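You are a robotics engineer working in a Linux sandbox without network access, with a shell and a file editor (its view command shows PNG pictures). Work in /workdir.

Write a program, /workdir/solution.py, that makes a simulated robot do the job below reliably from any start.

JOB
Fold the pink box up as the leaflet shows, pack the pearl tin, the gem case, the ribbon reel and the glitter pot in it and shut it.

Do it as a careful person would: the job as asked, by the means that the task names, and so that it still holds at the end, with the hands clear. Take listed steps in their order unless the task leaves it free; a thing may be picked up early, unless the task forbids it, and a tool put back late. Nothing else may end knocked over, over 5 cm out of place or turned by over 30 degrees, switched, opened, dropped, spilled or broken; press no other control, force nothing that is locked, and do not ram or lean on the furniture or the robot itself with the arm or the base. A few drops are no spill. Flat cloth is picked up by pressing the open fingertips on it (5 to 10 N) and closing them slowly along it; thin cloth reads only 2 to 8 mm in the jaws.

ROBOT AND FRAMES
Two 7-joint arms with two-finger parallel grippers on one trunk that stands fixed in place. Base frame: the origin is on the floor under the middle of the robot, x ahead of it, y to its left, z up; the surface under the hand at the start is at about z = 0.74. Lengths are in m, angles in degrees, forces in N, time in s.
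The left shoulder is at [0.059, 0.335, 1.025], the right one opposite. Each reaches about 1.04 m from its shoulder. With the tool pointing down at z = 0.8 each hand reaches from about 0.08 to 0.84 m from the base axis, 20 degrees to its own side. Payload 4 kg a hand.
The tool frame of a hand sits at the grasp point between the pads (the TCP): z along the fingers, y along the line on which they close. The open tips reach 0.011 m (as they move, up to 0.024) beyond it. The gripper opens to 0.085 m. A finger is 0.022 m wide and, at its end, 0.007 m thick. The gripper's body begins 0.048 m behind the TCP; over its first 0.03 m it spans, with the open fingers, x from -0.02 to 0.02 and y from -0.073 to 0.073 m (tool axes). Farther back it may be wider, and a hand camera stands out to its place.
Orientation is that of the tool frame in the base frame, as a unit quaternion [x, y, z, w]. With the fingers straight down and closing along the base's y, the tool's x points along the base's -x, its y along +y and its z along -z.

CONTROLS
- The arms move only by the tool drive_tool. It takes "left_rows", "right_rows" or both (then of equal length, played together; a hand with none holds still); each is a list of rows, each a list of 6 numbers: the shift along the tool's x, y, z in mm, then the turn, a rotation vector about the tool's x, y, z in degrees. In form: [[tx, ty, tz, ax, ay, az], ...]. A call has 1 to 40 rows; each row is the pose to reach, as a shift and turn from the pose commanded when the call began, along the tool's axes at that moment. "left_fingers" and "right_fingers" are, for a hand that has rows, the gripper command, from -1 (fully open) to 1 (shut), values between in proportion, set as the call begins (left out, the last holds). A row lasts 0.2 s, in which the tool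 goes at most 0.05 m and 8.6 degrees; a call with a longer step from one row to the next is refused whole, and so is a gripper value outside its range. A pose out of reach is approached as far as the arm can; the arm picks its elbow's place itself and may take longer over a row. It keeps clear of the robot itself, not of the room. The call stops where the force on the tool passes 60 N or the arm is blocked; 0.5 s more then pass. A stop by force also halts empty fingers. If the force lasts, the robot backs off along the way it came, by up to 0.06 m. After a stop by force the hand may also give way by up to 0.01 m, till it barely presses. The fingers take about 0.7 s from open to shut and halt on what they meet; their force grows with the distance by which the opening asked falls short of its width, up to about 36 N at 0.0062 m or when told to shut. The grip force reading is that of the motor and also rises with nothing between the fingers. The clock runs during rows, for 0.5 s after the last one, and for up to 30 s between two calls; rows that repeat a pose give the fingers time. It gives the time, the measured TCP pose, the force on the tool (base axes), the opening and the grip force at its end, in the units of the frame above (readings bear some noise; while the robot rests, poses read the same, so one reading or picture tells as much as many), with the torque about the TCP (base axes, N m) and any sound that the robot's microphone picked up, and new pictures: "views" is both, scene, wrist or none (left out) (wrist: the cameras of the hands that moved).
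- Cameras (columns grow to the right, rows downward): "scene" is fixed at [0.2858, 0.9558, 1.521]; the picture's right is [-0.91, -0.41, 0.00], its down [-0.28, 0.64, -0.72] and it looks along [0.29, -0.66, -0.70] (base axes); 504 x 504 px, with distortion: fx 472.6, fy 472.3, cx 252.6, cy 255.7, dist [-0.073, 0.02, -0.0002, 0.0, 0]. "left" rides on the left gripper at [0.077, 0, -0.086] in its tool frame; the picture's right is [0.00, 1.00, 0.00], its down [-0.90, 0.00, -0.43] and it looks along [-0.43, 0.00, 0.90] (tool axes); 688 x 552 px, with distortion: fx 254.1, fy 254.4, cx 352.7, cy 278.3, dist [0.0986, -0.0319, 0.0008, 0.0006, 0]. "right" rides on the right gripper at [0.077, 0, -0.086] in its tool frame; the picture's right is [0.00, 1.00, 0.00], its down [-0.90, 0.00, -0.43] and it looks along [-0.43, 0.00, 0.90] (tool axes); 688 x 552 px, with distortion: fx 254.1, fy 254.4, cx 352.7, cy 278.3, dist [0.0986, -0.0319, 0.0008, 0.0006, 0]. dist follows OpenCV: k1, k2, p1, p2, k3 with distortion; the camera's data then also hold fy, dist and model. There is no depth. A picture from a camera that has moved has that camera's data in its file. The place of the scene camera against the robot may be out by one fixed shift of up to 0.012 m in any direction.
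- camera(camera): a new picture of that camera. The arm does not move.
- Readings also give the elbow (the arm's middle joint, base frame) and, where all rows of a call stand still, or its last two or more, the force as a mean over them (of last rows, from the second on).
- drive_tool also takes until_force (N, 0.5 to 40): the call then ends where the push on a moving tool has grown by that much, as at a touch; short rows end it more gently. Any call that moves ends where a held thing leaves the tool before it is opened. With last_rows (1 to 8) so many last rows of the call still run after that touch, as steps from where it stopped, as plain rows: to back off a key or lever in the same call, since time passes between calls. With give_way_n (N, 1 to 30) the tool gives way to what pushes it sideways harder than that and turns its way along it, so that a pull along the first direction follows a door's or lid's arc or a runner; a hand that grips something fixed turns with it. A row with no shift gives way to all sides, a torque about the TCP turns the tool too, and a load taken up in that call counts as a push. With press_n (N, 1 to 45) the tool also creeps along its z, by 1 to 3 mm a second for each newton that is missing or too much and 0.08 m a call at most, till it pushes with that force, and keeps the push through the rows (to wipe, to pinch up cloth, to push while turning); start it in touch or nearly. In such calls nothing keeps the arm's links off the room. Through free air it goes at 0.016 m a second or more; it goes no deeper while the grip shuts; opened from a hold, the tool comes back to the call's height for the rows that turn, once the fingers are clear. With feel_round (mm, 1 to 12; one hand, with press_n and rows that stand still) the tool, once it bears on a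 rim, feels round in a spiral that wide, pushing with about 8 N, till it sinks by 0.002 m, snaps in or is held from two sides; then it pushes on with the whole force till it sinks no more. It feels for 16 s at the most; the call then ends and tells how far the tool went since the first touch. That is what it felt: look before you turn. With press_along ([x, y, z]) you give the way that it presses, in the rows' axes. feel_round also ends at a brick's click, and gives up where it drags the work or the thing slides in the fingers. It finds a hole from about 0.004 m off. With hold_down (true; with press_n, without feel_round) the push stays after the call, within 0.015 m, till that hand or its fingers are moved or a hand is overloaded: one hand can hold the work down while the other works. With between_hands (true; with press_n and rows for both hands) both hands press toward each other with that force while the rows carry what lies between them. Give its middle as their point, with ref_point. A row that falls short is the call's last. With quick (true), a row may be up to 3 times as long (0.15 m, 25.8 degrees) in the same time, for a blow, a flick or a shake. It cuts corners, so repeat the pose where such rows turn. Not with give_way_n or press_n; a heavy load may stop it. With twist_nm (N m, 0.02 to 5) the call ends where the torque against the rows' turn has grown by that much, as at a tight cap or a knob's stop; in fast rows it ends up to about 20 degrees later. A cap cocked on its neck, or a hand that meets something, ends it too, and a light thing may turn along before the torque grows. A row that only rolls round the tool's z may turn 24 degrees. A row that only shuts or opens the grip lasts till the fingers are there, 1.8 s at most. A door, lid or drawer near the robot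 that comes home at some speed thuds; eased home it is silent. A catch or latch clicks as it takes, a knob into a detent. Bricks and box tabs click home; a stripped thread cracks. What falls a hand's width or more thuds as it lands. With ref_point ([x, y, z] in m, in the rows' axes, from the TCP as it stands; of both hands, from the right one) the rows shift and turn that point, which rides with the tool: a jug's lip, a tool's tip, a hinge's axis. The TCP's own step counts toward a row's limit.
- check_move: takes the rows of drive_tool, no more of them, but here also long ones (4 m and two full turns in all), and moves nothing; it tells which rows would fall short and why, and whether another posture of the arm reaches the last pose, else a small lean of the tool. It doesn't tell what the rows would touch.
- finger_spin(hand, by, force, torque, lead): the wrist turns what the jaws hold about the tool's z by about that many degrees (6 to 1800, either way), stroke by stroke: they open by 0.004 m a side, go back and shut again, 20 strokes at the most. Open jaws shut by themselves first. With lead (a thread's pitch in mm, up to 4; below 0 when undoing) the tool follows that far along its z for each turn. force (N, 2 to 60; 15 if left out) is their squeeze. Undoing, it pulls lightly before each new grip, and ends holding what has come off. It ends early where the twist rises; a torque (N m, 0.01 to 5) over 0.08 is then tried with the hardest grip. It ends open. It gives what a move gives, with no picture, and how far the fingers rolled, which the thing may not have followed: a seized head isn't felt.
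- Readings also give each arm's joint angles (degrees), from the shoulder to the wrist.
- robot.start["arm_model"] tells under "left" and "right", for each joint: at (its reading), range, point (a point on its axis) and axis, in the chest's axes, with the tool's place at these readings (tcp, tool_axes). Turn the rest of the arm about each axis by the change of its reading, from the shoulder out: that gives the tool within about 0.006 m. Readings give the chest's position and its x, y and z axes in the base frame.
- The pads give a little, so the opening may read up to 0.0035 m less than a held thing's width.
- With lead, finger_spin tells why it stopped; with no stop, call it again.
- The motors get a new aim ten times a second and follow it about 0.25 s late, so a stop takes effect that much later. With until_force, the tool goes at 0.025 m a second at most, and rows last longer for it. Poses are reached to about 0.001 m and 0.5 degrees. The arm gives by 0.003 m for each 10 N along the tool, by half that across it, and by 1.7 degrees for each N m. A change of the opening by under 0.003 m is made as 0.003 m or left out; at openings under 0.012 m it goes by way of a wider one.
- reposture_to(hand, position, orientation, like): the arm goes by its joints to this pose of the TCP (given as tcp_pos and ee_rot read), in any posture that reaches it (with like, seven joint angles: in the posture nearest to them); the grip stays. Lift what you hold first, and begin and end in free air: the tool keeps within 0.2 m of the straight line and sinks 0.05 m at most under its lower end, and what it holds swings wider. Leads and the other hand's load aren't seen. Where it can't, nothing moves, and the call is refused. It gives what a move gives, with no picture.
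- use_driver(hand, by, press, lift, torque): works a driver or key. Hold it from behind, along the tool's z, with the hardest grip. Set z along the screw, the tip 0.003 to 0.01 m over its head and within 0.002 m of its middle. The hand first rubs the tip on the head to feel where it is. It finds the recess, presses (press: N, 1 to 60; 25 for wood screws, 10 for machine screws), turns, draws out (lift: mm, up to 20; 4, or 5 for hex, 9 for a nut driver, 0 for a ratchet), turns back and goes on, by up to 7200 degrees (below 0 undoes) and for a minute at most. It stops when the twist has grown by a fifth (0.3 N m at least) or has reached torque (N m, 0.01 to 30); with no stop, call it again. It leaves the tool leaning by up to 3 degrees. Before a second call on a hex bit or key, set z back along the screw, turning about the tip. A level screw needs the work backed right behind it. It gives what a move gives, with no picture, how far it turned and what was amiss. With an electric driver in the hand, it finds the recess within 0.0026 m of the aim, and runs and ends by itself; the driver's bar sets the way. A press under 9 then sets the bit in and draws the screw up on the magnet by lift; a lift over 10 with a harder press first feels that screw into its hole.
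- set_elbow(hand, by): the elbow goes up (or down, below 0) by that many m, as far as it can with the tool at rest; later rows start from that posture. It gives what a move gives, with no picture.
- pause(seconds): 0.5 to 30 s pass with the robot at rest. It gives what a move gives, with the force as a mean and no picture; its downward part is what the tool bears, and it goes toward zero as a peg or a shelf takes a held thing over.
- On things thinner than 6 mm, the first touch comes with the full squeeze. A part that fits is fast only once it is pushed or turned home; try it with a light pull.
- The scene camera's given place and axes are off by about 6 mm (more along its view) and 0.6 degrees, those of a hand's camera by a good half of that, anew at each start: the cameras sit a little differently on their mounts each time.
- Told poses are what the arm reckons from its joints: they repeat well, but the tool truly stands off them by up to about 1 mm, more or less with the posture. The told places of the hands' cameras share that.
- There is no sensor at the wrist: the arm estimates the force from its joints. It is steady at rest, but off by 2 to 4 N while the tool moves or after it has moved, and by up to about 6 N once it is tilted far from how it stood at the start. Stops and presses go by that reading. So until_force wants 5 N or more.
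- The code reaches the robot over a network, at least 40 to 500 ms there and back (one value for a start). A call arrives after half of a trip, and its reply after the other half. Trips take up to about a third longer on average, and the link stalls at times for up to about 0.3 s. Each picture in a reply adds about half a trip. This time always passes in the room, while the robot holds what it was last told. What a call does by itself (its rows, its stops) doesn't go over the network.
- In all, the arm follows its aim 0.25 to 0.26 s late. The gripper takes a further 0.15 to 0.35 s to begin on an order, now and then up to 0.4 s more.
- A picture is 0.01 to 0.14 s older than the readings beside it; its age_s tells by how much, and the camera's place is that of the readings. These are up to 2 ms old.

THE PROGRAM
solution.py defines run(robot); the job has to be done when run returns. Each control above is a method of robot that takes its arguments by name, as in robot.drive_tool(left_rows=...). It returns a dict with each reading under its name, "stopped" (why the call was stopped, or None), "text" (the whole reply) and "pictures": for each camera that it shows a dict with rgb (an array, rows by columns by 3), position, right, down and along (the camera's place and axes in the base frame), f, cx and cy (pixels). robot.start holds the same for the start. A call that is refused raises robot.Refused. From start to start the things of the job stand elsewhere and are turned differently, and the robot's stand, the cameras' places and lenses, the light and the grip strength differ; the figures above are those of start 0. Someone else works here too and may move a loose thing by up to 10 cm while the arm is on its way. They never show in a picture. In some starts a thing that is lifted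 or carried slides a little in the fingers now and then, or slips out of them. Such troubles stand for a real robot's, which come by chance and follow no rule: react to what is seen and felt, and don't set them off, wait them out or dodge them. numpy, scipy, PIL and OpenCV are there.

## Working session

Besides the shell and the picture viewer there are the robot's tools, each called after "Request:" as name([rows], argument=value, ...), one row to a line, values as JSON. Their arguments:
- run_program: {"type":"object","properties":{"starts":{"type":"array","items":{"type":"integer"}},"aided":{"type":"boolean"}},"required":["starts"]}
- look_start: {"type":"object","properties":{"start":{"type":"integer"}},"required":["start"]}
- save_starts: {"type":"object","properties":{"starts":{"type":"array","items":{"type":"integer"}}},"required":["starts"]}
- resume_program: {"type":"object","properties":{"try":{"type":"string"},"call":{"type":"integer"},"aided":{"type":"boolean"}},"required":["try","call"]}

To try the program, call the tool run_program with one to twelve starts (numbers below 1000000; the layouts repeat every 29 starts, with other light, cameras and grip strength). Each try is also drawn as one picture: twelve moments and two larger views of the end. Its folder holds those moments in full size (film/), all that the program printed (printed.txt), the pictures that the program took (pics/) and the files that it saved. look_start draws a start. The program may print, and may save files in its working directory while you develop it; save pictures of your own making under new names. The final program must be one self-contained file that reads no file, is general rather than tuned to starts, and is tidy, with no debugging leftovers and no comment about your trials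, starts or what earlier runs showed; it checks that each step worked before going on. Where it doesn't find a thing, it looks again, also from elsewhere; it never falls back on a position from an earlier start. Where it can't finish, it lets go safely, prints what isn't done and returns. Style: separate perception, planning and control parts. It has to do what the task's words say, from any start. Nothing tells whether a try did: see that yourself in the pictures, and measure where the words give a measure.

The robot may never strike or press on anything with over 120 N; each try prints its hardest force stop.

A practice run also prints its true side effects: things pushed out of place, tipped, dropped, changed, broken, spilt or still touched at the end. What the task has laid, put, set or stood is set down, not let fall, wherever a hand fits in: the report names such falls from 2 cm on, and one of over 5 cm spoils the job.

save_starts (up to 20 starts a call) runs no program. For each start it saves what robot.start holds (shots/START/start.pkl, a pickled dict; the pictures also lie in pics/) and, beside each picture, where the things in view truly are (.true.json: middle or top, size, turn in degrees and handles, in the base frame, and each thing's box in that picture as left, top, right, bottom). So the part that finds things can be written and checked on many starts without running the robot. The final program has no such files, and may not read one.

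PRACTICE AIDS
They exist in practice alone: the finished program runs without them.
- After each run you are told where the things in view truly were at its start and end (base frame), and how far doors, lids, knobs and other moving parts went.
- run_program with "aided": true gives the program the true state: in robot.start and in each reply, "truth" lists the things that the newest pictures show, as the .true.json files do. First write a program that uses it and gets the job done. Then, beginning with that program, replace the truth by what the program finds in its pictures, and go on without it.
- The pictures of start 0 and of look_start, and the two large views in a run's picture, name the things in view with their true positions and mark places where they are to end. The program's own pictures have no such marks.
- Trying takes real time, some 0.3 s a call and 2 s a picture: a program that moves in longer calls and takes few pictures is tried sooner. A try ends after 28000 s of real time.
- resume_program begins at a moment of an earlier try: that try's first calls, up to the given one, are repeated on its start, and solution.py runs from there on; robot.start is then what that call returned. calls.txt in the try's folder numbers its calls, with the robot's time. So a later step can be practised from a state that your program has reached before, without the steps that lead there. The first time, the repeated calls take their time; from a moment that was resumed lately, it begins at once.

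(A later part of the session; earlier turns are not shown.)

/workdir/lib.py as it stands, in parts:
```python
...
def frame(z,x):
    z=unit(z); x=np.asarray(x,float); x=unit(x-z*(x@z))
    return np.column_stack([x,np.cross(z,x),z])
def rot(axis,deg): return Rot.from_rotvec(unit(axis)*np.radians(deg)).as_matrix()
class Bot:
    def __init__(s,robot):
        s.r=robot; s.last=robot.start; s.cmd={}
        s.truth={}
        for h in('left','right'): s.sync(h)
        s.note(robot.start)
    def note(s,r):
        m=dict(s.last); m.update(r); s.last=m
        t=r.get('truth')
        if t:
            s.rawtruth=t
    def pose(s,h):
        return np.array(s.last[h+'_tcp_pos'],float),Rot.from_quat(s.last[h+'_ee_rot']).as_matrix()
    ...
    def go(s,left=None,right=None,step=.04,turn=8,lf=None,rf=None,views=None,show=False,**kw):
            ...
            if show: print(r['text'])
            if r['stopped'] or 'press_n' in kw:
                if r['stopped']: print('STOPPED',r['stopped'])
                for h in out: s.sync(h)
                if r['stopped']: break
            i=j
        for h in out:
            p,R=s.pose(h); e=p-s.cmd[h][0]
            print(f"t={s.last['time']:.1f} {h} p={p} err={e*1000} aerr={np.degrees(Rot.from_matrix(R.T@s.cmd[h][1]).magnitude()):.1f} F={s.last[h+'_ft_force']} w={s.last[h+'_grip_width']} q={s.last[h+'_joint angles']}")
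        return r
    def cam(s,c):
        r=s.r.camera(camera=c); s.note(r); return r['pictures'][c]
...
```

View /workdir/tmp/a.png

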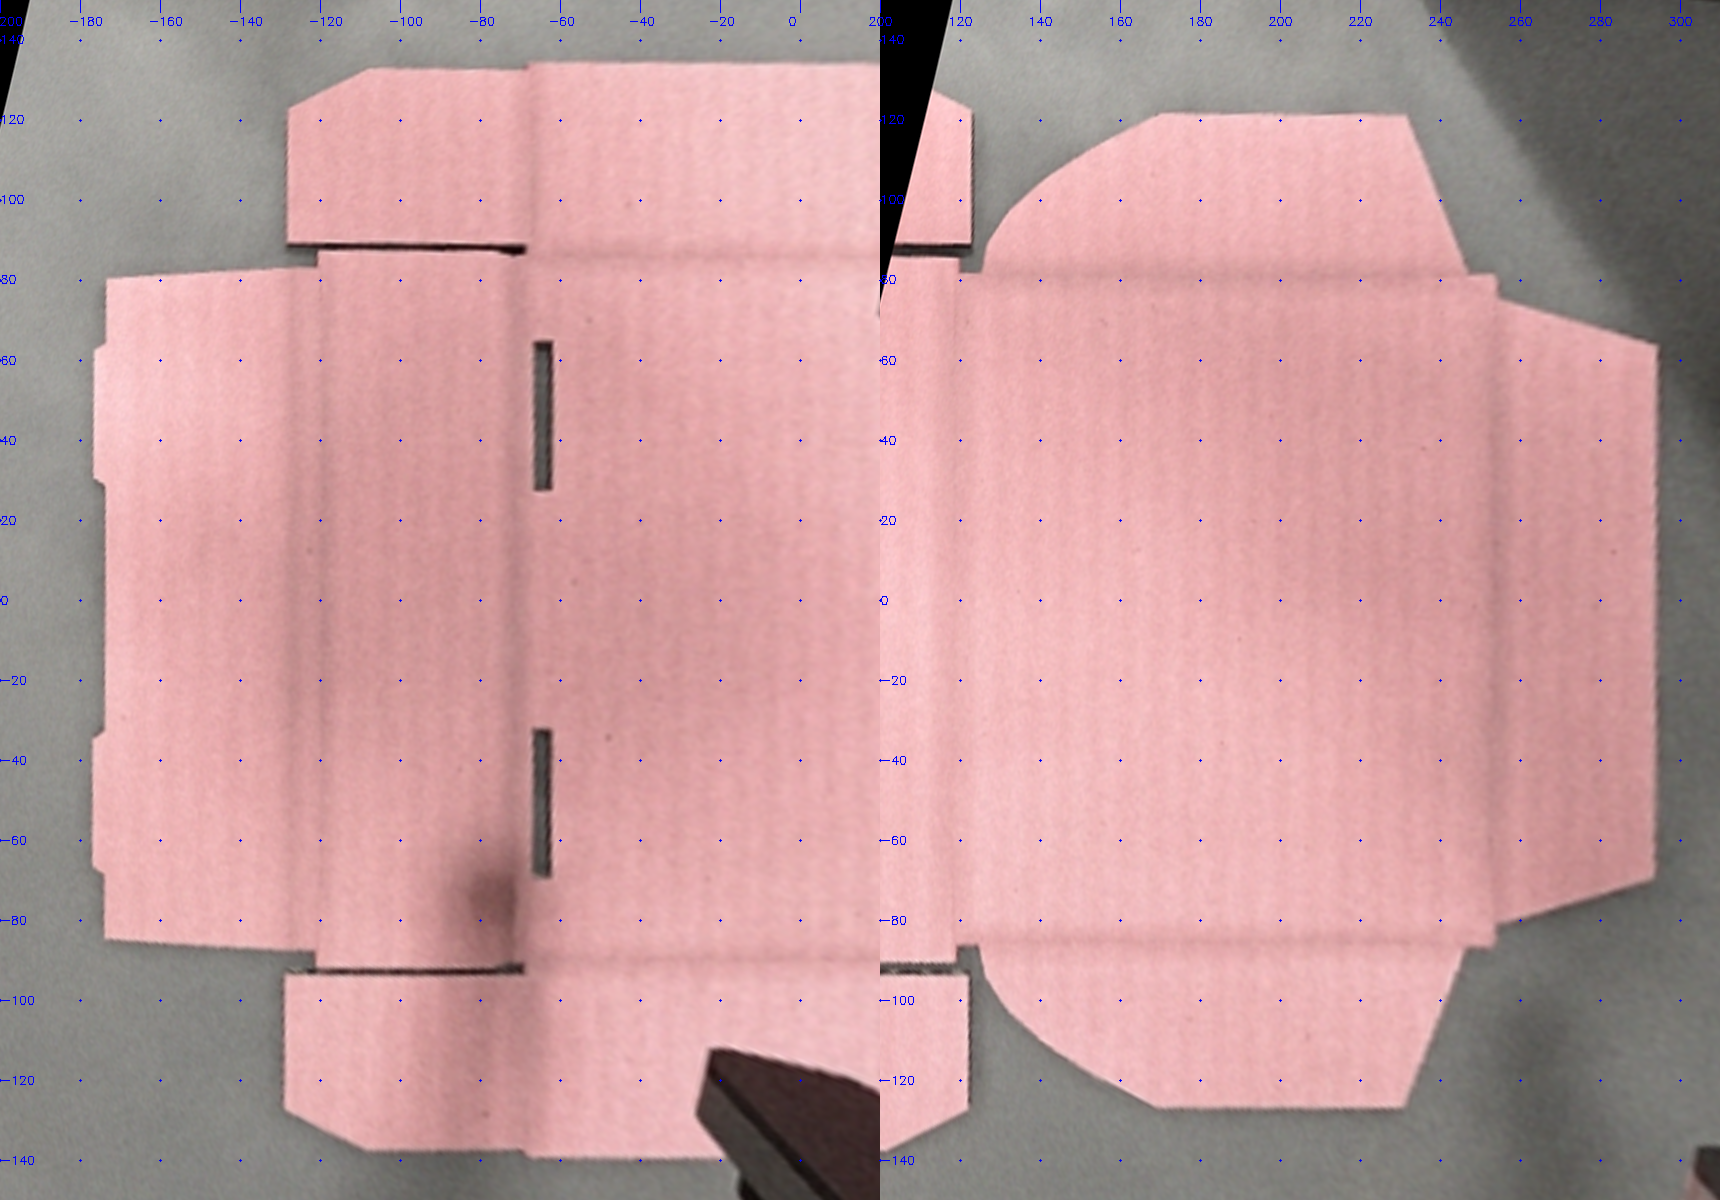

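```bash
cd /workdir; cat >> lib.py <<'E'
SHORT={'front wall':'FW','left side':'LS','right side':'RS','back wall':'BW','wall top':'WT','inner wall':'IW','left front ear':'LFE','right front ear':'RFE','left back ear':'LBE','right back ear':'RBE','lid':'LID','left lid wing':'LW','right lid wing':'RW','lid flap':'FL'}
def state(b,tag=''):
    T={t['name']:t for t in b.last.get('truth',[])}
    s=' '.join(f"{v}={T['pink box '+k]['now']:.0f}" for k,v in SHORT.items() if 'pink box '+k in T)
    x=T.get('pink box')
    print('##',tag,s,(x['centre'],x['yaw']+90,x['tilt']) if x else None)
    return T
class Box:
    def __init__(s,c,deg):
        s.o=np.array([c[0],c[1],.74]); s.R=rot([0,0,1],deg); s.deg=deg
    def P(s,x,y,z): return s.o+s.R@np.array([x,y,z])/1000
    def V(s,*v): return s.R@np.array(v,float)
    def tip(s,xyz,z,x,L=.024):
        R=s.R@frame(z,x); return s.P(*xyz)-R[:,2]*L,R
    def loc(s,p): return s.R.T@(np.asarray(p)-s.o)*1000
def truebox(b):
    x=[t for t in b.last['truth'] if t['name']=='pink box'][0]
    return Box(x['centre'],x['yaw']+90)
def sd(a): return np.sin(np.radians(a))
def cd(a): return np.cos(np.radians(a))
E
cat > solution.py <<'E'
import sys; sys.path.insert(0,'/workdir')
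from lib import *
def run(robot):
    b=Bot(robot); B=truebox(b)
    zl=[0,-sd(25),-cd(25)]
    b.go(left=B.tip((0,40,40),zl,[-1,0,0]),right=B.tip((0,-150,40),[0,0,-1],[-1,0,0]),lf=1,rf=1)
    b.go(right=B.tip((0,-150,-10),[0,0,-1],[-1,0,0]),until_force=6,step=.01,show=True)
    print(B.loc(b.pose('right')[0]))
    b.go(right=b.cmd['right'],press_n=3,show=True)
    b.go(left=B.tip((0,40,6),zl,[-1,0,0]))
    b.go(left=[b.cmd['left']]*6,press_n=20,press_along=list(b.cmd['left'][1].T@[0,0,-1]),hold_down=True,show=True,views='both')
    print(B.loc(b.pose('right')[0])); state(b)
E
```

```text
(no output)
```

Request:
run_program(starts=[8], aided=true)

```text
start 8: the program ran to its end; ended at 9 s after 5 calls; force stops 0; side effects: none; picture: runs/004_start8/film.png
truly, at the start (base frame, m): pink box middle [0.498, 0.17, 0.741], turned 35.0 degrees; pearl tin middle [0.441, -0.094, 0.754], turned 0.0 degrees; pink box inside top [0.497, 0.171, 0.743], turned 35.0 degrees; gem case middle [0.525, -0.094, 0.754], turned 0.0 degrees; ribbon reel middle [0.442, -0.178, 0.754], turned 0.0 degrees; glitter pot middle [0.526, -0.178, 0.754], turned 0.0 degrees; pink box front wall middle [0.552, 0.091, 0.741], turned to -0.0 degrees (shut 90.0, open 0.0); pink box right side middle [0.589, 0.233, 0.741], turned to -0.0 degrees (shut 90.0, open 0.0); pink box wall top middle [0.568, 0.068, 0.741], turned to -0.0 degrees (shut 90.0, open 0.0); pink box back wall middle [0.444, 0.249, 0.741], turned to -0.0 degrees (shut 90.0, open 0.0); pink box left side middle [0.407, 0.107, 0.741], turned to 0.0 degrees (shut 90.0, open 0.0); pink box right front ear middle [0.644, 0.152, 0.741], turned to -0.0 degrees (shut 90.0, open 0.0); pink box inner wall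 middle [0.583, 0.046, 0.741], turned to -0.0 degrees (shut 90.0, open 0.0); supplies tray middle [0.484, -0.136, 0.745], turned 0.0 degrees; pink box left front ear middle [0.462, 0.027, 0.741], turned to -0.0 degrees (shut 90.0, open 0.0); pink box right back ear middle [0.535, 0.311, 0.741], turned to 0.0 degrees (shut 90.0, open 0.0)
truly, at the end (base frame, m): pink box middle [0.498, 0.17, 0.741], turned 35.0 degrees; pearl tin middle [0.441, -0.094, 0.754], turned 0.0 degrees; pink box inside top [0.497, 0.171, 0.743], turned 35.0 degrees; gem case middle [0.525, -0.094, 0.754], turned 0.0 degrees; ribbon reel middle [0.442, -0.178, 0.754], turned 0.0 degrees; pink box left side middle [0.407, 0.107, 0.741], turned to 0.0 degrees (shut 90.0, open 0.0); pink box inner wall middle [0.583, 0.046, 0.741], turned to -0.0 degrees (shut 90.0, open 0.0); pink box back wall middle [0.444, 0.249, 0.741], turned to -0.0 degrees (shut 90.0, open 0.0); pink box wall top middle [0.568, 0.068, 0.741], turned to -0.0 degrees (shut 90.0, open 0.0); pink box front wall middle [0.552, 0.091, 0.741], turned to -0.0 degrees (shut 90.0, open 0.0); pink box left back ear middle [0.353, 0.185, 0.741], turned to 0.0 degrees (shut 90.0, open 0.0); pink box left front ear middle [0.462, 0.027, 0.741], turned to -0.0 degrees (shut 90.0, open 0.0); pink box right side middle [0.589, 0.233, 0.741], turned to -0.0 degrees (shut 90.0, open 0.0); pink box right back ear middle [0.535, 0.311, 0.741], turned to 0.0 degrees (shut 90.0, open 0.0); pink box right front ear middle [0.644, 0.152, 0.741], turned to -0.0 degrees (shut 90.0, open 0.0); pink box lid middle [0.392, 0.323, 0.741], turned to -0.0 degrees (shut 90.0, open 0.0)
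truly, parts that move: pink box front wall turns from 90 (shut) to 0 (open) degrees: -0 at the start, -0 to -0 on the way, -0 at the end; pink box right side turns from 90 (shut) to 0 (open) degrees: -0 at the start, -0 to -0 on the way, -0 at the end; pink box wall top turns from 90 (shut) to 0 (open) degrees: -0 at the start, -0 to -0 on the way, -0 at the end; pink box back wall turns from 90 (shut) to 0 (open) degrees: -0 at the start, -0 to -0 on the way, -0 at the end; pink box left side turns from 90 (shut) to 0 (open) degrees: 0 at the start, 0 to 0 on the way, 0 at the end; pink box right front ear turns from 90 (shut) to 0 (open) degrees: -0 at the start, -0 to -0 on the way, -0 at the end; pink box inner wall turns from 90 (shut) to 0 (open) degrees: -0 at the start, -0 to -0 on the way, -0 at the end; pink box left front ear turns from 90 (shut) to 0 (open) degrees: -0 at the start, -0 to -0 on the way, -0 at the end
 of: [350.0, 0.0]
chest position: [0.0, -0.0, 1.0246]
chest axes: [[1.0, 0.0, 0.0], [0.0, 1.0, 0.0], [0.0, 0.0, 1.0]]
t=5.9 right p=[0.5606 0.0281 0.8733] err=[ -60.2728 -227.9365  119.3   ] aerr=59.4 F=[2.1, -1.6, -0.5] w=0.0 q=[11.2, 80.2, -100.2, 59.6, 86.5, 103.6, 173.5]
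[-152.1436   30.1116  133.3   ]
time: 6.7
left_tcp_pos: [0.4844, 0.149, 0.9059]
left_ee_rot: [-0.564, 0.814, -0.065, 0.124]
left_ft_force: [-0.4, 0.7, -0.8]
left_ft_torque: [0.04, -0.17, 0.1]
left_grip_width: 0.0
left_grasp_force: 26.0
left_joint angles: [24.2, 22.3, -6.7, 110.1, 20.7, 36.6, 65.0]
left_elbow: [0.2071, 0.2698, 1.4139]
right_tcp_pos: [0.5606, 0.0281, 0.8721]
right_ee_rot: [-0.542, 0.841, 0.001, 0.0]
right_ft_force: [2.2, -1.5, -1.0]
right_ft_torque: [0.35, 0.46, 0.22]
right_grip_width: 0.0
right_grasp_force: 26.0
right_joint angles: [11.2, 80.3, -100.1, 59.7, 86.5, 103.5, 173.4]
right_elbow: [0.468, -0.2621, 1.1021]
right joints allow a turn about the tool's z of: [350.0, 0.0]
chest position: [0.0, -0.0, 1.0246]
chest axes: [[1.0, 0.0, 0.0], [0.0, 1.0, 0.0], [0.0, 0.0, 1.0]]
t=6.7 right p=[0.5606 0.0281 0.8721] err=[0. 0. 0.] aerr=0.0 F=[2.2, -1.5, -1.0] w=0.0 q=[11.2, 80.3, -100.1, 59.7, 86.5, 103.5, 173.4]
t=7.5 left p=[0.4799 0.1552 0.872 ] err=[ 22.9746  13.9608 104.2486] aerr=55.4 F=[-0.7, 0.4, 2.2] w=0.0 q=[25.2, 25.0, -4.8, 114.0, 23.4, 30.1, 62.1]
time: 9.3
left_tcp_pos: [0.4758, 0.1608, 0.841]
left_ee_rot: [-0.564, 0.814, -0.065, 0.124]
left_ft_force: [-0.4, -0.4, 1.2]
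left_mean force: [-0.03, 0.05, 0.66]
left_still pressing with: 20
left_ft_torque: [0.12, -0.07, 0.47]
left_grip_width: 0.0
left_grasp_force: 26.9
left_joint angles: [26.7, 28.0, -2.2, 117.1, 26.2, 23.9, 59.1]
left_elbow: [0.2391, 0.246, 1.3962]
right_tcp_pos: [0.5606, 0.0282, 0.8722]
right_ee_rot: [-0.542, 0.841, 0.001, 0.0]
right_ft_force: [2.2, -1.3, -1.2]
right_mean force: [2.21, -1.3, -1.12]
right_ft_torque: [0.36, 0.48, 0.17]
right_grip_width: 0.0
right_grasp_force: 25.4
right_joint angles: [11.2, 80.3, -100.1, 59.7, 86.5, 103.5, 173.4]
right_elbow: [0.468, -0.2621, 1.1021]
left joints allow a turn about the tool's z of: [150.0, -320.0]
chest position: [0.0, -0.0, 1.0246]
chest axes: [[1.0, 0.0, 0.0], [0.0, 1.0, 0.0], [0.0, 0.0, 1.0]]
t=9.3 left p=[0.4758 0.1608 0.841 ] err=[0. 0. 0.] aerr=0.0 F=[-0.4, -0.4, 1.2] w=0.0 q=[26.7, 28.0, -2.2, 117.1, 26.2, 23.9, 59.1]
[-152.0616   30.0542  132.2   ]
##  FW=-0 LS=0 RS=-0 BW=-0 WT=-0 IW=-0 LFE=-0 RFE=-0 LBE=0 RBE=0 ([0.498, 0.17, 0.741], 125.0, 0)
```

```bash
cd /workdir; cat > solution.py <<'E'
import sys; sys.path.insert(0,'/workdir')
from lib import *
def run(robot):
    b=Bot(robot); B=truebox(b)
    zl=[0,-sd(25),-cd(25)]
    b.go(left=B.tip((0,40,40),zl,[-1,0,0]),right=B.tip((0,-150,40),[0,0,-1],[-1,0,0]),lf=1,rf=1)
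    b.go(right=B.tip((0,-150,-10),[0,0,-1],[-1,0,0]),until_force=6,step=.01)
    print(B.loc(b.pose('right')[0]))
    b.go(right=b.cmd['right'],press_n=3)
    print(B.loc(b.pose('right')[0]))
    b.go(left=B.tip((0,40,6),zl,[-1,0,0]))
    b.go(left=[b.cmd['left']]*6,press_n=20,press_along=list(b.cmd['left'][1].T@[0,0,-1]),hold_down=True,views='both')
    print(B.loc(b.pose('right')[0])); state(b)
E
```

```text
(no output)
```

Request:
run_program(starts=[0], aided=true)

```text
start 0: the program ran to its end; ended at 9 s after 5 calls; force stops 0; side effects: kit box is still touched; picture: runs/005_start0/film.png
truly, at the start (base frame, m): pink box middle [0.52, 0.167, 0.741], turned -77.0 degrees; pearl tin middle [0.489, -0.076, 0.754], turned -8.0 degrees; pink box inside top [0.522, 0.167, 0.743], turned -77.0 degrees; gem case middle [0.572, -0.088, 0.754], turned -8.0 degrees; ribbon reel middle [0.476, -0.159, 0.754], turned -8.0 degrees; glitter pot middle [0.559, -0.172, 0.754], turned -8.0 degrees; supplies tray middle [0.524, -0.124, 0.745], turned -8.0 degrees; pink box front wall middle [0.427, 0.146, 0.741], turned to -0.0 degrees (shut 90.0, open 0.0); pink box left side middle [0.496, 0.275, 0.741], turned to 0.0 degrees (shut 90.0, open 0.0); pink box back wall middle [0.614, 0.188, 0.741], turned to -0.0 degrees (shut 90.0, open 0.0); pink box wall top middle [0.4, 0.139, 0.741], turned to -0.0 degrees (shut 90.0, open 0.0); pink box right side middle [0.545, 0.059, 0.741], turned to 0.0 degrees (shut 90.0, open 0.0); pink box left front ear middle [0.401, 0.253, 0.741], turned to -0.0 degrees (shut 90.0, open 0.0); pink box left back ear middle [0.589, 0.296, 0.741], turned to 0.0 degrees (shut 90.0, open 0.0); pink box inner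 wall middle [0.374, 0.133, 0.741], turned to 0.0 degrees (shut 90.0, open 0.0); pink box right front ear middle [0.45, 0.037, 0.741], turned to -0.0 degrees (shut 90.0, open 0.0)
truly, at the end (base frame, m): pink box middle [0.52, 0.167, 0.741], turned -77.0 degrees; pearl tin middle [0.489, -0.076, 0.754], turned -8.0 degrees; pink box inside top [0.522, 0.167, 0.743], turned -77.0 degrees; gem case middle [0.572, -0.088, 0.754], turned -8.0 degrees; ribbon reel middle [0.476, -0.159, 0.754], turned -8.0 degrees; glitter pot middle [0.559, -0.172, 0.754], turned -8.0 degrees; pink box right side middle [0.545, 0.059, 0.741], turned to 0.0 degrees (shut 90.0, open 0.0); pink box left side middle [0.496, 0.275, 0.741], turned to 0.0 degrees (shut 90.0, open 0.0); pink box right back ear middle [0.638, 0.081, 0.741], turned to 0.0 degrees (shut 90.0, open 0.0); pink box right front ear middle [0.45, 0.037, 0.742], turned to -0.0 degrees (shut 90.0, open 0.0); pink box front wall middle [0.427, 0.146, 0.741], turned to 0.0 degrees (shut 90.0, open 0.0); pink box back wall middle [0.614, 0.188, 0.741], turned to 0.0 degrees (shut 90.0, open 0.0); pink box left back ear middle [0.589, 0.296, 0.741], turned to 0.0 degrees (shut 90.0, open 0.0); pink box left front ear middle [0.401, 0.253, 0.742], turned to 0.0 degrees (shut 90.0, open 0.0); pink box wall top middle [0.4, 0.139, 0.742], turned to -0.0 degrees (shut 90.0, open 0.0); supplies tray middle [0.524, -0.124, 0.745], turned -8.0 degrees
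truly, parts that move: pink box front wall turns from 90 (shut) to 0 (open) degrees: -0 at the start, -0 to -0 on the way, 0 at the end; pink box left side turns from 90 (shut) to 0 (open) degrees: 0 at the start, 0 to 0 on the way, 0 at the end; pink box back wall turns from 90 (shut) to 0 (open) degrees: -0 at the start, -0 to -0 on the way, 0 at the end; pink box wall top turns from 90 (shut) to 0 (open) degrees: -0 at the start, -0 to -0 on the way, -0 at the end; pink box right side turns from 90 (shut) to 0 (open) degrees: 0 at the start, 0 to 0 on the way, 0 at the end; pink box left front ear turns from 90 (shut) to 0 (open) degrees: -0 at the start, -0 to -0 on the way, 0 at the end; pink box left back ear turns from 90 (shut) to 0 (open) degrees: 0 at the start, 0 to 0 on the way, 0 at the end; pink box inner wall turns from 90 (shut) to 0 (open) degrees: 0 at the start, 0 to 0 on the way, 0 at the end
t=2.3 left p=[0.509  0.2157 0.8018] err=[ 0.2797 -0.1577  0.0486] aerr=0.4 F=[-1.1, 0.1, -2.4] w=0.0 q=[-30.3, 47.7, -43.6, 110.5, 15.7, 25.0, 152.4]
t=2.3 right p=[0.5539 0.02   0.8038] err=[ 0.1573 -0.8445 -0.2   ] aerr=0.3 F=[-0.1, 1.2, -0.1] w=0.0 q=[17.5, 59.9, -40.4, 67.2, 38.2, 65.7, 134.2]
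STOPPED stopped in row 5 (right hand): the force on the tool changed by as much as was asked; the commanded pose now lies on the row's line, as far along as the tool got
t=5.0 right p=[0.5534 0.0207 0.7639] err=[0. 0. 0.] aerr=0.0 F=[0.3, 1.0, 1.3] w=0.0 q=[17.9, 62.9, -39.0, 68.6, 39.7, 61.4, 133.1]
[  -0.3664 -150.0637   23.9   ]
t=5.9 right p=[0.5537 0.0205 0.7639] err=[0. 0. 0.] aerr=0.0 F=[0.0, 2.4, 2.2] w=0.0 q=[17.8, 62.9, -39.0, 68.7, 39.7, 61.3, 133.2]
[  -0.1191 -150.3261   23.9   ]
t=6.9 left p=[0.5083 0.2158 0.7683] err=[-0.4203 -0.0577  0.5486] aerr=0.2 F=[-1.4, 1.2, -0.4] w=0.0 q=[-28.7, 51.5, -40.8, 111.3, 18.1, 20.5, 152.3]
t=8.8 left p=[0.5088 0.2161 0.7651] err=[0. 0. 0.] aerr=0.0 F=[-5.6, 3.0, 20.3] w=0.0 q=[-28.8, 52.0, -40.6, 111.4, 18.5, 19.9, 152.4]
[  -0.2315 -150.8133   24.    ]
##  FW=0 LS=0 RS=0 BW=0 WT=-0 LFE=0 RFE=-0 LBE=0 RBE=0 ([0.52, 0.167, 0.741], 13.0, 0)
```

```bash
cd /workdir; cat > solution.py <<'E'
import sys; sys.path.insert(0,'/workdir')
from lib import *
def run(robot):
    b=Bot(robot); B=Box((.5203,.167),13)
    def T(y,z): return B.tip((0,-y,z),[0,0,-1],[-1,0,0])
    b.go(right=T(145,.3),step=.005)
    b.go(right=T(140.5,.3),step=.002); state(b)
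    def arc(a,d=1.5,dn=0): return T(86.5+(48.5-d)*cd(a)+1.5*sd(a)+7, .3+48.5*sd(a)-dn)
    b.go(right=[arc(a) for a in range(2,21,2)]); state(b)
    b.cam('right'); state(b)
    b.go(right=[arc(a,dn=max(0,a-45)/4) for a in range(24,91,3)]); state(b)
    b.go(right=T(150,30),step=.01); state(b)
    r=robot.pause(seconds=5); b.note(r); state(b)
    b.cam('right'); state(b)
E
```

```text
(no output)
```

Request:
resume_program(try="005_start0", call=5, aided=true)

```text
start 0: the program ran to its end; ended at 27 s after 8 calls; force stops 0; side effects: kit box is still touched; picture: runs/006_start0/film.png
truly, at the start (base frame, m): pink box middle [0.52, 0.167, 0.741], turned -77.0 degrees; pearl tin middle [0.489, -0.076, 0.754], turned -8.0 degrees; pink box inside top [0.522, 0.167, 0.743], turned -77.0 degrees; gem case middle [0.572, -0.088, 0.754], turned -8.0 degrees; ribbon reel middle [0.476, -0.159, 0.754], turned -8.0 degrees; glitter pot middle [0.559, -0.172, 0.754], turned -8.0 degrees; supplies tray middle [0.524, -0.124, 0.745], turned -8.0 degrees; pink box front wall middle [0.427, 0.146, 0.741], turned to -0.0 degrees (shut 90.0, open 0.0); pink box left side middle [0.496, 0.275, 0.741], turned to 0.0 degrees (shut 90.0, open 0.0); pink box back wall middle [0.614, 0.188, 0.741], turned to -0.0 degrees (shut 90.0, open 0.0); pink box wall top middle [0.4, 0.139, 0.741], turned to -0.0 degrees (shut 90.0, open 0.0); pink box right side middle [0.545, 0.059, 0.741], turned to 0.0 degrees (shut 90.0, open 0.0); pink box left front ear middle [0.401, 0.253, 0.741], turned to -0.0 degrees (shut 90.0, open 0.0); pink box left back ear middle [0.589, 0.296, 0.741], turned to 0.0 degrees (shut 90.0, open 0.0); pink box inner wall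 middle [0.374, 0.133, 0.741], turned to 0.0 degrees (shut 90.0, open 0.0); pink box right front ear middle [0.45, 0.037, 0.741], turned to -0.0 degrees (shut 90.0, open 0.0)
truly, at the end (base frame, m): pink box middle [0.521, 0.167, 0.741], turned -77.0 degrees; pearl tin middle [0.489, -0.076, 0.754], turned -8.0 degrees; pink box inside top [0.522, 0.167, 0.743], turned -77.0 degrees; gem case middle [0.572, -0.088, 0.754], turned -8.0 degrees; ribbon reel middle [0.476, -0.159, 0.754], turned -8.0 degrees; glitter pot middle [0.559, -0.172, 0.754], turned -8.0 degrees; pink box left side middle [0.496, 0.275, 0.741], turned to 0.1 degrees (shut 90.0, open 0.0); pink box right side middle [0.546, 0.059, 0.741], turned to 0.0 degrees (shut 90.0, open 0.0); pink box front wall middle [0.427, 0.145, 0.742], turned to 0.0 degrees (shut 90.0, open 0.0); pink box back wall middle [0.614, 0.188, 0.741], turned to 0.1 degrees (shut 90.0, open 0.0); pink box left back ear middle [0.589, 0.296, 0.741], turned to 0.0 degrees (shut 90.0, open 0.0); pink box right back ear middle [0.638, 0.08, 0.741], turned to 0.0 degrees (shut 90.0, open 0.0); pink box left front ear middle [0.401, 0.253, 0.742], turned to 0.0 degrees (shut 90.0, open 0.0); pink box right front ear middle [0.451, 0.037, 0.742], turned to -0.0 degrees (shut 90.0, open 0.0); pink box wall top middle [0.401, 0.139, 0.742], turned to -0.0 degrees (shut 90.0, open 0.0); supplies tray middle [0.524, -0.124, 0.745], turned -8.0 degrees
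truly, parts that move: pink box front wall turns from 90 (shut) to 0 (open) degrees: -0 at the start, -0 to -0 on the way, 0 at the end; pink box left side turns from 90 (shut) to 0 (open) degrees: 0 at the start, 0 to 0.1 on the way, 0.1 at the end; pink box back wall turns from 90 (shut) to 0 (open) degrees: -0 at the start, -0 to 0.1 on the way, 0.1 at the end; pink box wall top turns from 90 (shut) to 0 (open) degrees: -0 at the start, -0 to -0 on the way, -0 at the end; pink box right side turns from 90 (shut) to 0 (open) degrees: 0 at the start, 0 to 0 on the way, 0 at the end; pink box left front ear turns from 90 (shut) to 0 (open) degrees: -0 at the start, -0 to -0 on the way, 0 at the end; pink box left back ear turns from 90 (shut) to 0 (open) degrees: 0 at the start, 0 to 0 on the way, 0 at the end; pink box inner wall turns from 90 (shut) to 0 (open) degrees: 0 at the start, 0 to 0 on the way, -0 at the end
t=10.1 right p=[0.5521 0.0254 0.7641] err=[-0.8179 -0.3163 -0.2   ] aerr=0.5 F=[0.8, -0.4, 1.7] w=0.0 q=[18.6, 63.4, -39.0, 67.3, 39.5, 62.4, 133.6]
t=11.3 right p=[0.5521 0.0297 0.7639] err=[ 0.1944 -0.401  -0.4   ] aerr=0.5 F=[1.8, -0.1, 1.9] w=0.0 q=[19.1, 63.6, -39.0, 66.8, 39.5, 62.6, 133.4]
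##  FW=0 LS=0 RS=0 BW=0 WT=-0 LFE=0 RFE=-0 LBE=0 RBE=0 ([0.521, 0.167, 0.741], 13.0, 0)
t=14.0 right p=[0.5514 0.0323 0.7798] err=[ 0.0166 -0.0629 -1.088 ] aerr=0.4 F=[1.0, -0.3, -0.9] w=0.0 q=[19.2, 62.5, -39.5, 66.1, 38.8, 64.3, 133.8]
##  FW=0 LS=0 RS=0 BW=0 WT=-0 IW=-0 LFE=0 RFE=-0 LBE=0 RBE=0 ([0.521, 0.167, 0.741], 13.0, 0)
##  FW=0 LS=0 RS=0 BW=0 WT=-0 IW=-0 LFE=0 RFE=-0 LBE=0 RBE=0 ([0.521, 0.167, 0.741], 13.0, 0)
t=19.6 right p=[0.5408 0.0744 0.8005] err=[-0.8704 -0.0348 -1.05  ] aerr=0.5 F=[0.8, 1.0, -0.4] w=0.0 q=[24.2, 62.9, -39.8, 59.8, 37.5, 69.1, 132.8]
##  FW=0 LS=0 RS=0 BW=0 WT=-0 IW=-0 LFE=0 RFE=-0 LBE=0 RBE=0 ([0.521, 0.167, 0.741], 13.0, 0)
t=21.5 right p=[0.5539 0.0204 0.7938] err=[-0.1427 -0.4445 -0.2   ] aerr=0.4 F=[0.3, 2.9, -0.3] w=0.0 q=[17.7, 60.8, -39.9, 67.0, 38.1, 65.0, 134.9]
##  FW=0 LS=0 RS=0 BW=0 WT=-0 LFE=0 RFE=-0 LBE=0 RBE=0 ([0.521, 0.167, 0.741], 13.0, 0)
##  FW=0 LS=0 RS=0 BW=0 WT=-0 LFE=0 RFE=-0 LBE=0 RBE=0 ([0.521, 0.167, 0.741], 13.0, 0)
##  FW=0 LS=0 RS=0 BW=0 WT=-0 LFE=0 RFE=-0 LBE=0 RBE=0 ([0.521, 0.167, 0.741], 13.0, 0)
```

```bash
cd /workdir; ls runs/006_start0/pics; cat runs/006_start0/calls.txt; cat > solution.py <<'E'
import sys; sys.path.insert(0,'/workdir')
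from lib import *
def run(robot):
    b=Bot(robot); B=Box((.5203,.167),13)
    def T(y,z): return B.tip((0,-y,z),[0,0,-1],[-1,0,0])
    b.go(right=T(145,.3),step=.005)
    for y in (141,140,139,138,137,136):
        b.go(right=[T(y,.3)]*3,step=.002); state(b,B.loc(b.pose('right')[0]))
    b.cam('right'); b.cam('left')
E
```

```text
006_left.json
006_left.png
006_scene.json
006_scene.png
011_right.json
011_right.png
017_right.json
017_right.png
1 2.3 s drive_tool
2 5.0 s drive_tool
3 5.9 s drive_tool
4 6.9 s drive_tool
5 8.8 s drive_tool
6 10.1 s drive_tool
7 11.3 s drive_tool
8 14.0 s drive_tool
9 14.2 s camera
10 19.6 s drive_tool
11 21.5 s drive_tool
12 27.1 s pause
13 27.3 s camera
```

Request:
resume_program(try="005_start0", call=5, aided=true)

```text
start 0: the program ran to its end; ended at 19 s after 9 calls; force stops 0; side effects: kit box is still touched; kit box right side is still touched; picture: runs/007_start0/film.png
truly, at the start (base frame, m): pink box middle [0.52, 0.167, 0.741], turned -77.0 degrees; pearl tin middle [0.489, -0.076, 0.754], turned -8.0 degrees; pink box inside top [0.522, 0.167, 0.743], turned -77.0 degrees; gem case middle [0.572, -0.088, 0.754], turned -8.0 degrees; ribbon reel middle [0.476, -0.159, 0.754], turned -8.0 degrees; glitter pot middle [0.559, -0.172, 0.754], turned -8.0 degrees; supplies tray middle [0.524, -0.124, 0.745], turned -8.0 degrees; pink box front wall middle [0.427, 0.146, 0.741], turned to -0.0 degrees (shut 90.0, open 0.0); pink box left side middle [0.496, 0.275, 0.741], turned to 0.0 degrees (shut 90.0, open 0.0); pink box back wall middle [0.614, 0.188, 0.741], turned to -0.0 degrees (shut 90.0, open 0.0); pink box wall top middle [0.4, 0.139, 0.741], turned to -0.0 degrees (shut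 90.0, open 0.0); pink box right side middle [0.545, 0.059, 0.741], turned to 0.0 degrees (shut 90.0, open 0.0); pink box left front ear middle [0.401, 0.253, 0.741], turned to -0.0 degrees (shut 90.0, open 0.0); pink box left back ear middle [0.589, 0.296, 0.741], turned to 0.0 degrees (shut 90.0, open 0.0); pink box inner wall middle [0.374, 0.133, 0.741], turned to 0.0 degrees (shut 90.0, open 0.0); pink box right front ear middle [0.45, 0.037, 0.741], turned to -0.0 degrees (shut 90.0, open 0.0)
truly, at the end (base frame, m): pink box middle [0.521, 0.167, 0.741], turned -77.0 degrees; pearl tin middle [0.489, -0.076, 0.754], turned -8.0 degrees; pink box inside top [0.522, 0.167, 0.743], turned -77.0 degrees; gem case middle [0.572, -0.088, 0.754], turned -8.0 degrees; ribbon reel middle [0.476, -0.159, 0.754], turned -8.0 degrees; glitter pot middle [0.559, -0.172, 0.754], turned -8.0 degrees; pink box right side middle [0.545, 0.059, 0.741], turned to 0.0 degrees (shut 90.0, open 0.0); pink box left side middle [0.496, 0.275, 0.741], turned to 0.1 degrees (shut 90.0, open 0.0); pink box right back ear middle [0.638, 0.081, 0.741], turned to 0.0 degrees (shut 90.0, open 0.0); pink box right front ear middle [0.45, 0.037, 0.742], turned to -0.0 degrees (shut 90.0, open 0.0); pink box front wall middle [0.427, 0.146, 0.741], turned to 0.0 degrees (shut 90.0, open 0.0); pink box back wall middle [0.614, 0.188, 0.741], turned to 0.0 degrees (shut 90.0, open 0.0); pink box left back ear middle [0.589, 0.296, 0.741], turned to 0.0 degrees (shut 90.0, open 0.0); pink box left front ear middle [0.401, 0.253, 0.742], turned to 0.0 degrees (shut 90.0, open 0.0); pink box wall top middle [0.401, 0.139, 0.742], turned to -0.0 degrees (shut 90.0, open 0.0); supplies tray middle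 [0.524, -0.124, 0.745], turned -8.0 degrees
truly, parts that move: pink box front wall turns from 90 (shut) to 0 (open) degrees: -0 at the start, -0 to -0 on the way, 0 at the end; pink box left side turns from 90 (shut) to 0 (open) degrees: 0 at the start, 0 to 0.1 on the way, 0.1 at the end; pink box back wall turns from 90 (shut) to 0 (open) degrees: -0 at the start, -0 to -0 on the way, 0 at the end; pink box wall top turns from 90 (shut) to 0 (open) degrees: -0 at the start, -0 to -0 on the way, -0 at the end; pink box right side turns from 90 (shut) to 0 (open) degrees: 0 at the start, 0 to 0 on the way, 0 at the end; pink box left front ear turns from 90 (shut) to 0 (open) degrees: -0 at the start, -0 to -0 on the way, 0 at the end; pink box left back ear turns from 90 (shut) to 0 (open) degrees: 0 at the start, 0 to 0 on the way, 0 at the end; pink box inner wall turns from 90 (shut) to 0 (open) degrees: 0 at the start, 0 to 0 on the way, 0 at the end
t=10.1 right p=[0.5518 0.0254 0.7641] err=[-1.1179 -0.3163 -0.2   ] aerr=0.5 F=[0.8, 0.0, 2.3] w=0.0 q=[18.6, 63.4, -39.0, 67.4, 39.6, 62.4, 133.6]
t=11.6 right p=[0.5517 0.0293 0.7639] err=[-0.3181 -0.3138 -0.4   ] aerr=0.4 F=[1.2, 1.4, 0.9] w=0.0 q=[19.0, 63.5, -39.0, 67.0, 39.5, 62.5, 133.4]
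## [  -0.3805 -141.2342   23.9   ] FW=0 LS=0 RS=0 BW=0 WT=-0 LFE=0 RFE=-0 LBE=0 RBE=0 ([0.521, 0.167, 0.741], 13.0, 0)
t=12.9 right p=[0.5519 0.0304 0.7637] err=[ 0.1069 -0.1882 -0.6   ] aerr=0.5 F=[0.3, 0.3, 0.7] w=0.0 q=[19.1, 63.6, -39.0, 66.7, 39.5, 62.7, 133.5]
## [   0.0618 -140.2074   23.7   ] FW=0 LS=0 RS=0 BW=0 WT=-0 LFE=0 RFE=-0 LBE=0 RBE=0 ([0.521, 0.167, 0.741], 13.0, 0)
t=14.2 right p=[0.5518 0.0308 0.7637] err=[ 0.2318 -0.7626 -0.6   ] aerr=0.4 F=[2.3, -0.5, 0.0] w=0.0 q=[19.2, 63.6, -39.0, 66.7, 39.5, 62.6, 133.3]
## [   0.0543 -139.7952   23.7   ] FW=0 LS=0 RS=0 BW=0 WT=-0 LFE=0 RFE=-0 LBE=0 RBE=0 ([0.521, 0.167, 0.741], 13.0, 0)
t=15.5 right p=[0.5516 0.0309 0.764 ] err=[ 0.2568 -1.6369 -0.3   ] aerr=0.5 F=[1.3, -2.6, 0.8] w=0.0 q=[19.4, 63.7, -38.9, 66.4, 39.5, 62.9, 133.4]
## [  -0.1181 -139.6527   24.    ] FW=0 LS=0 RS=0 BW=0 WT=-0 LFE=0 RFE=-0 LBE=0 RBE=0 ([0.521, 0.167, 0.741], 13.0, 0)
t=16.7 right p=[0.5515 0.0311 0.764 ] err=[ 0.3817 -2.4113 -0.3   ] aerr=0.7 F=[1.6, -3.8, 1.2] w=0.0 q=[19.5, 63.7, -38.8, 66.3, 39.5, 63.1, 133.3]
## [  -0.1705 -139.4354   24.    ] FW=0 LS=0 RS=0 BW=0 WT=-0 LFE=0 RFE=-0 LBE=0 RBE=0 ([0.521, 0.167, 0.741], 13.0, 0)
t=18.0 right p=[0.5515 0.0313 0.764 ] err=[ 0.6067 -3.1857 -0.3   ] aerr=0.7 F=[2.1, -4.8, 1.2] w=0.0 q=[19.6, 63.7, -38.8, 66.2, 39.5, 63.2, 133.2]
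## [  -0.1255 -139.2405   24.    ] FW=0 LS=0 RS=0 BW=0 WT=-0 LFE=0 RFE=-0 LBE=0 RBE=0 ([0.521, 0.167, 0.741], 13.0, 0)
```

```bash
cd /workdir; python3 - <<'E'
s=open('lib.py').read()
s=s.replace('''            print(f"t={s.last['time']:.1f} {h} p={p} err={e*1000} aerr={np.degrees(Rot.from_matrix(R.T@s.cmd[h][1]).magnitude()):.1f} F={s.last[h+'_ft_force']} w={s.last[h+'_grip_width']} q={s.last[h+'_joint angles']}")''',
'''            ae=np.degrees(Rot.from_matrix(R.T@s.cmd[h][1]).magnitude())
            if s.verbose or np.linalg.norm(e)>.006 or ae>3: print(f"t={s.last['time']:.1f} {h} p={p} err={np.round(e*1000,1)} aerr={ae:.1f} F={s.last[h+'_ft_force']} w={s.last[h+'_grip_width']} q={np.round(s.last[h+'_joint angles']).astype(int)}")''')
s=s.replace("        s.truth={}\n","        s.truth={}; s.verbose=False\n")
s=s.replace("    print('##',tag,s,(x['centre'],x['yaw']+90,x['tilt']) if x else None)","    print('##',tag,s,(x['centre'],x['yaw']+90,x['tilt']) if x else None,'FL',b.last['left_ft_force'],'FR',b.last['right_ft_force'])")
s=s.replace('''if 'pink box '+k in T)''','''if 'pink box '+k in T and abs(T['pink box '+k]['now'])>.5)''')
open('lib.py','w').write(s)
E
cat > solution.py <<'E'
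import sys; sys.path.insert(0,'/workdir')
from lib import *
def run(robot):
    b=Bot(robot); B=Box((.5203,.167),13)
    def T(y,z): return B.tip((0,-y,z),[0,0,-1],[-1,0,0])
    b.cmd['right']=T(136,.3)
    def arc(a,d=4,dn=0): return T(86.5+(48.5-d)*cd(a)+1.5*sd(a)+5, .3+48.5*sd(a)-dn)
    b.go(right=[arc(a) for a in range(2,11,2)]); state(b,10)
    b.go(right=[arc(a) for a in range(12,21,2)]); state(b,20)
    b.cam('right')
    b.go(right=[arc(a,dn=max(0,a-45)/4) for a in range(24,61,3)]); state(b,60)
    b.go(right=[arc(a,dn=max(0,a-45)/4) for a in range(63,91,3)]); state(b,90)
    b.go(right=T(150,30),step=.01); state(b)
    r=robot.pause(seconds=5); b.note(r); state(b)
    b.cam('right'); state(b)
E
```

```text
(no output)
```

Request:
resume_program(try="007_start0", call=12, aided=true)

```text
start 0: the program ran to its end; ended at 36 s after 8 calls; force stops 0; side effects: kit box is still touched; picture: runs/008_start0/film.png
truly, at the start (base frame, m): pink box middle [0.52, 0.167, 0.741], turned -77.0 degrees; pearl tin middle [0.489, -0.076, 0.754], turned -8.0 degrees; pink box inside top [0.522, 0.167, 0.743], turned -77.0 degrees; gem case middle [0.572, -0.088, 0.754], turned -8.0 degrees; ribbon reel middle [0.476, -0.159, 0.754], turned -8.0 degrees; glitter pot middle [0.559, -0.172, 0.754], turned -8.0 degrees; supplies tray middle [0.524, -0.124, 0.745], turned -8.0 degrees; pink box front wall middle [0.427, 0.146, 0.741], turned to -0.0 degrees (shut 90.0, open 0.0); pink box left side middle [0.496, 0.275, 0.741], turned to 0.0 degrees (shut 90.0, open 0.0); pink box back wall middle [0.614, 0.188, 0.741], turned to -0.0 degrees (shut 90.0, open 0.0); pink box wall top middle [0.4, 0.139, 0.741], turned to -0.0 degrees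 (shut 90.0, open 0.0); pink box right side middle [0.545, 0.059, 0.741], turned to 0.0 degrees (shut 90.0, open 0.0); pink box left front ear middle [0.401, 0.253, 0.741], turned to -0.0 degrees (shut 90.0, open 0.0); pink box left back ear middle [0.589, 0.296, 0.741], turned to 0.0 degrees (shut 90.0, open 0.0); pink box inner wall middle [0.374, 0.133, 0.741], turned to 0.0 degrees (shut 90.0, open 0.0); pink box right front ear middle [0.45, 0.037, 0.741], turned to -0.0 degrees (shut 90.0, open 0.0)
truly, at the end (base frame, m): pink box middle [0.521, 0.167, 0.741], turned -77.0 degrees; pearl tin middle [0.489, -0.076, 0.754], turned -8.0 degrees; pink box inside top [0.522, 0.167, 0.743], turned -77.0 degrees; gem case middle [0.572, -0.088, 0.754], turned -8.0 degrees; ribbon reel middle [0.476, -0.159, 0.754], turned -8.0 degrees; glitter pot middle [0.559, -0.172, 0.754], turned -8.0 degrees; pink box left side middle [0.496, 0.275, 0.741], turned to 0.1 degrees (shut 90.0, open 0.0); pink box right side middle [0.546, 0.059, 0.741], turned to 0.0 degrees (shut 90.0, open 0.0); pink box front wall middle [0.427, 0.145, 0.742], turned to 0.0 degrees (shut 90.0, open 0.0); pink box back wall middle [0.614, 0.188, 0.741], turned to 0.1 degrees (shut 90.0, open 0.0); pink box left back ear middle [0.589, 0.296, 0.742], turned to 0.1 degrees (shut 90.0, open 0.0); pink box right back ear middle [0.638, 0.08, 0.741], turned to 0.0 degrees (shut 90.0, open 0.0); pink box left front ear middle [0.401, 0.253, 0.742], turned to 0.0 degrees (shut 90.0, open 0.0); pink box right front ear middle [0.451, 0.037, 0.742], turned to -0.0 degrees (shut 90.0, open 0.0); pink box wall top middle [0.401, 0.139, 0.742], turned to -0.0 degrees (shut 90.0, open 0.0); supplies tray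 middle [0.524, -0.124, 0.745], turned -8.0 degrees
truly, parts that move: pink box front wall turns from 90 (shut) to 0 (open) degrees: -0 at the start, -0 to -0 on the way, 0 at the end; pink box left side turns from 90 (shut) to 0 (open) degrees: 0 at the start, 0 to 0.1 on the way, 0.1 at the end; pink box back wall turns from 90 (shut) to 0 (open) degrees: -0 at the start, -0 to 0.1 on the way, 0.1 at the end; pink box wall top turns from 90 (shut) to 0 (open) degrees: -0 at the start, -0 to -0 on the way, -0 at the end; pink box right side turns from 90 (shut) to 0 (open) degrees: 0 at the start, 0 to 6.9 on the way, 0 at the end; pink box left front ear turns from 90 (shut) to 0 (open) degrees: -0 at the start, -0 to -0 on the way, 0 at the end; pink box left back ear turns from 90 (shut) to 0 (open) degrees: 0 at the start, 0 to 0.1 on the way, 0.1 at the end; pink box inner wall turns from 90 (shut) to 0 (open) degrees: 0 at the start, 0 to 0 on the way, -0 at the end
## 10 RS=7 ([0.521, 0.167, 0.741], 13.0, 0) FL [-5.1, 3.0, 20.4] FR [3.8, -4.3, -2.1]
## 20  ([0.521, 0.167, 0.741], 13.0, 0) FL [-5.1, 3.0, 20.4] FR [0.3, 2.1, -0.3]
## 60  ([0.521, 0.167, 0.741], 13.0, 0) FL [-4.9, 2.9, 20.2] FR [0.3, 1.3, -0.2]
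## 90  ([0.521, 0.167, 0.741], 13.0, 0) FL [-4.8, 2.8, 20.1] FR [0.6, 0.1, -1.3]
##   ([0.521, 0.167, 0.741], 13.0, 0) FL [-4.9, 2.8, 20.2] FR [0.8, 2.2, -0.7]
##   ([0.521, 0.167, 0.741], 13.0, 0) FL [-4.6, 2.6, 20.0] FR [0.9, 2.3, -0.7]
##   ([0.521, 0.167, 0.741], 13.0, 0) FL [-4.6, 2.6, 20.0] FR [0.9, 2.3, -0.7]
```

```bash
cd /workdir; cat > solution.py <<'E'
import sys; sys.path.insert(0,'/workdir')
from lib import *
def run(robot):
    b=Bot(robot); B=Box((.5203,.167),13)
    def T(y,z): return B.tip((0,-y,z),[0,0,-1],[-1,0,0])
    b.go(left=[b.cmd['left']]*4,press_n=30,press_along=list(b.cmd['left'][1].T@[0,0,-1]),hold_down=True)
    def arc(a,d=4,dn=0): return T(86.5+(48.5-d)*cd(a)+5, -.6+(48.5-d*.6)*sd(a)-dn)
    for top,d in ((20,9),(40,9),(60,9)):
        b.go(right=[T(150,30),T(150,3),T(146,-.6)],step=.02)
        b.go(right=arc(0,d),step=.004); state(b,0)
        b.go(right=[arc(a,d) for a in range(4,top+1,4)]); state(b,top)
        print(B.loc(b.pose('right')[0])-[0,0,24])
        b.go(right=T(150,30),step=.01); state(b,'free')
    r=robot.pause(seconds=5); b.note(r); state(b)
E
```

```text
(no output)
```

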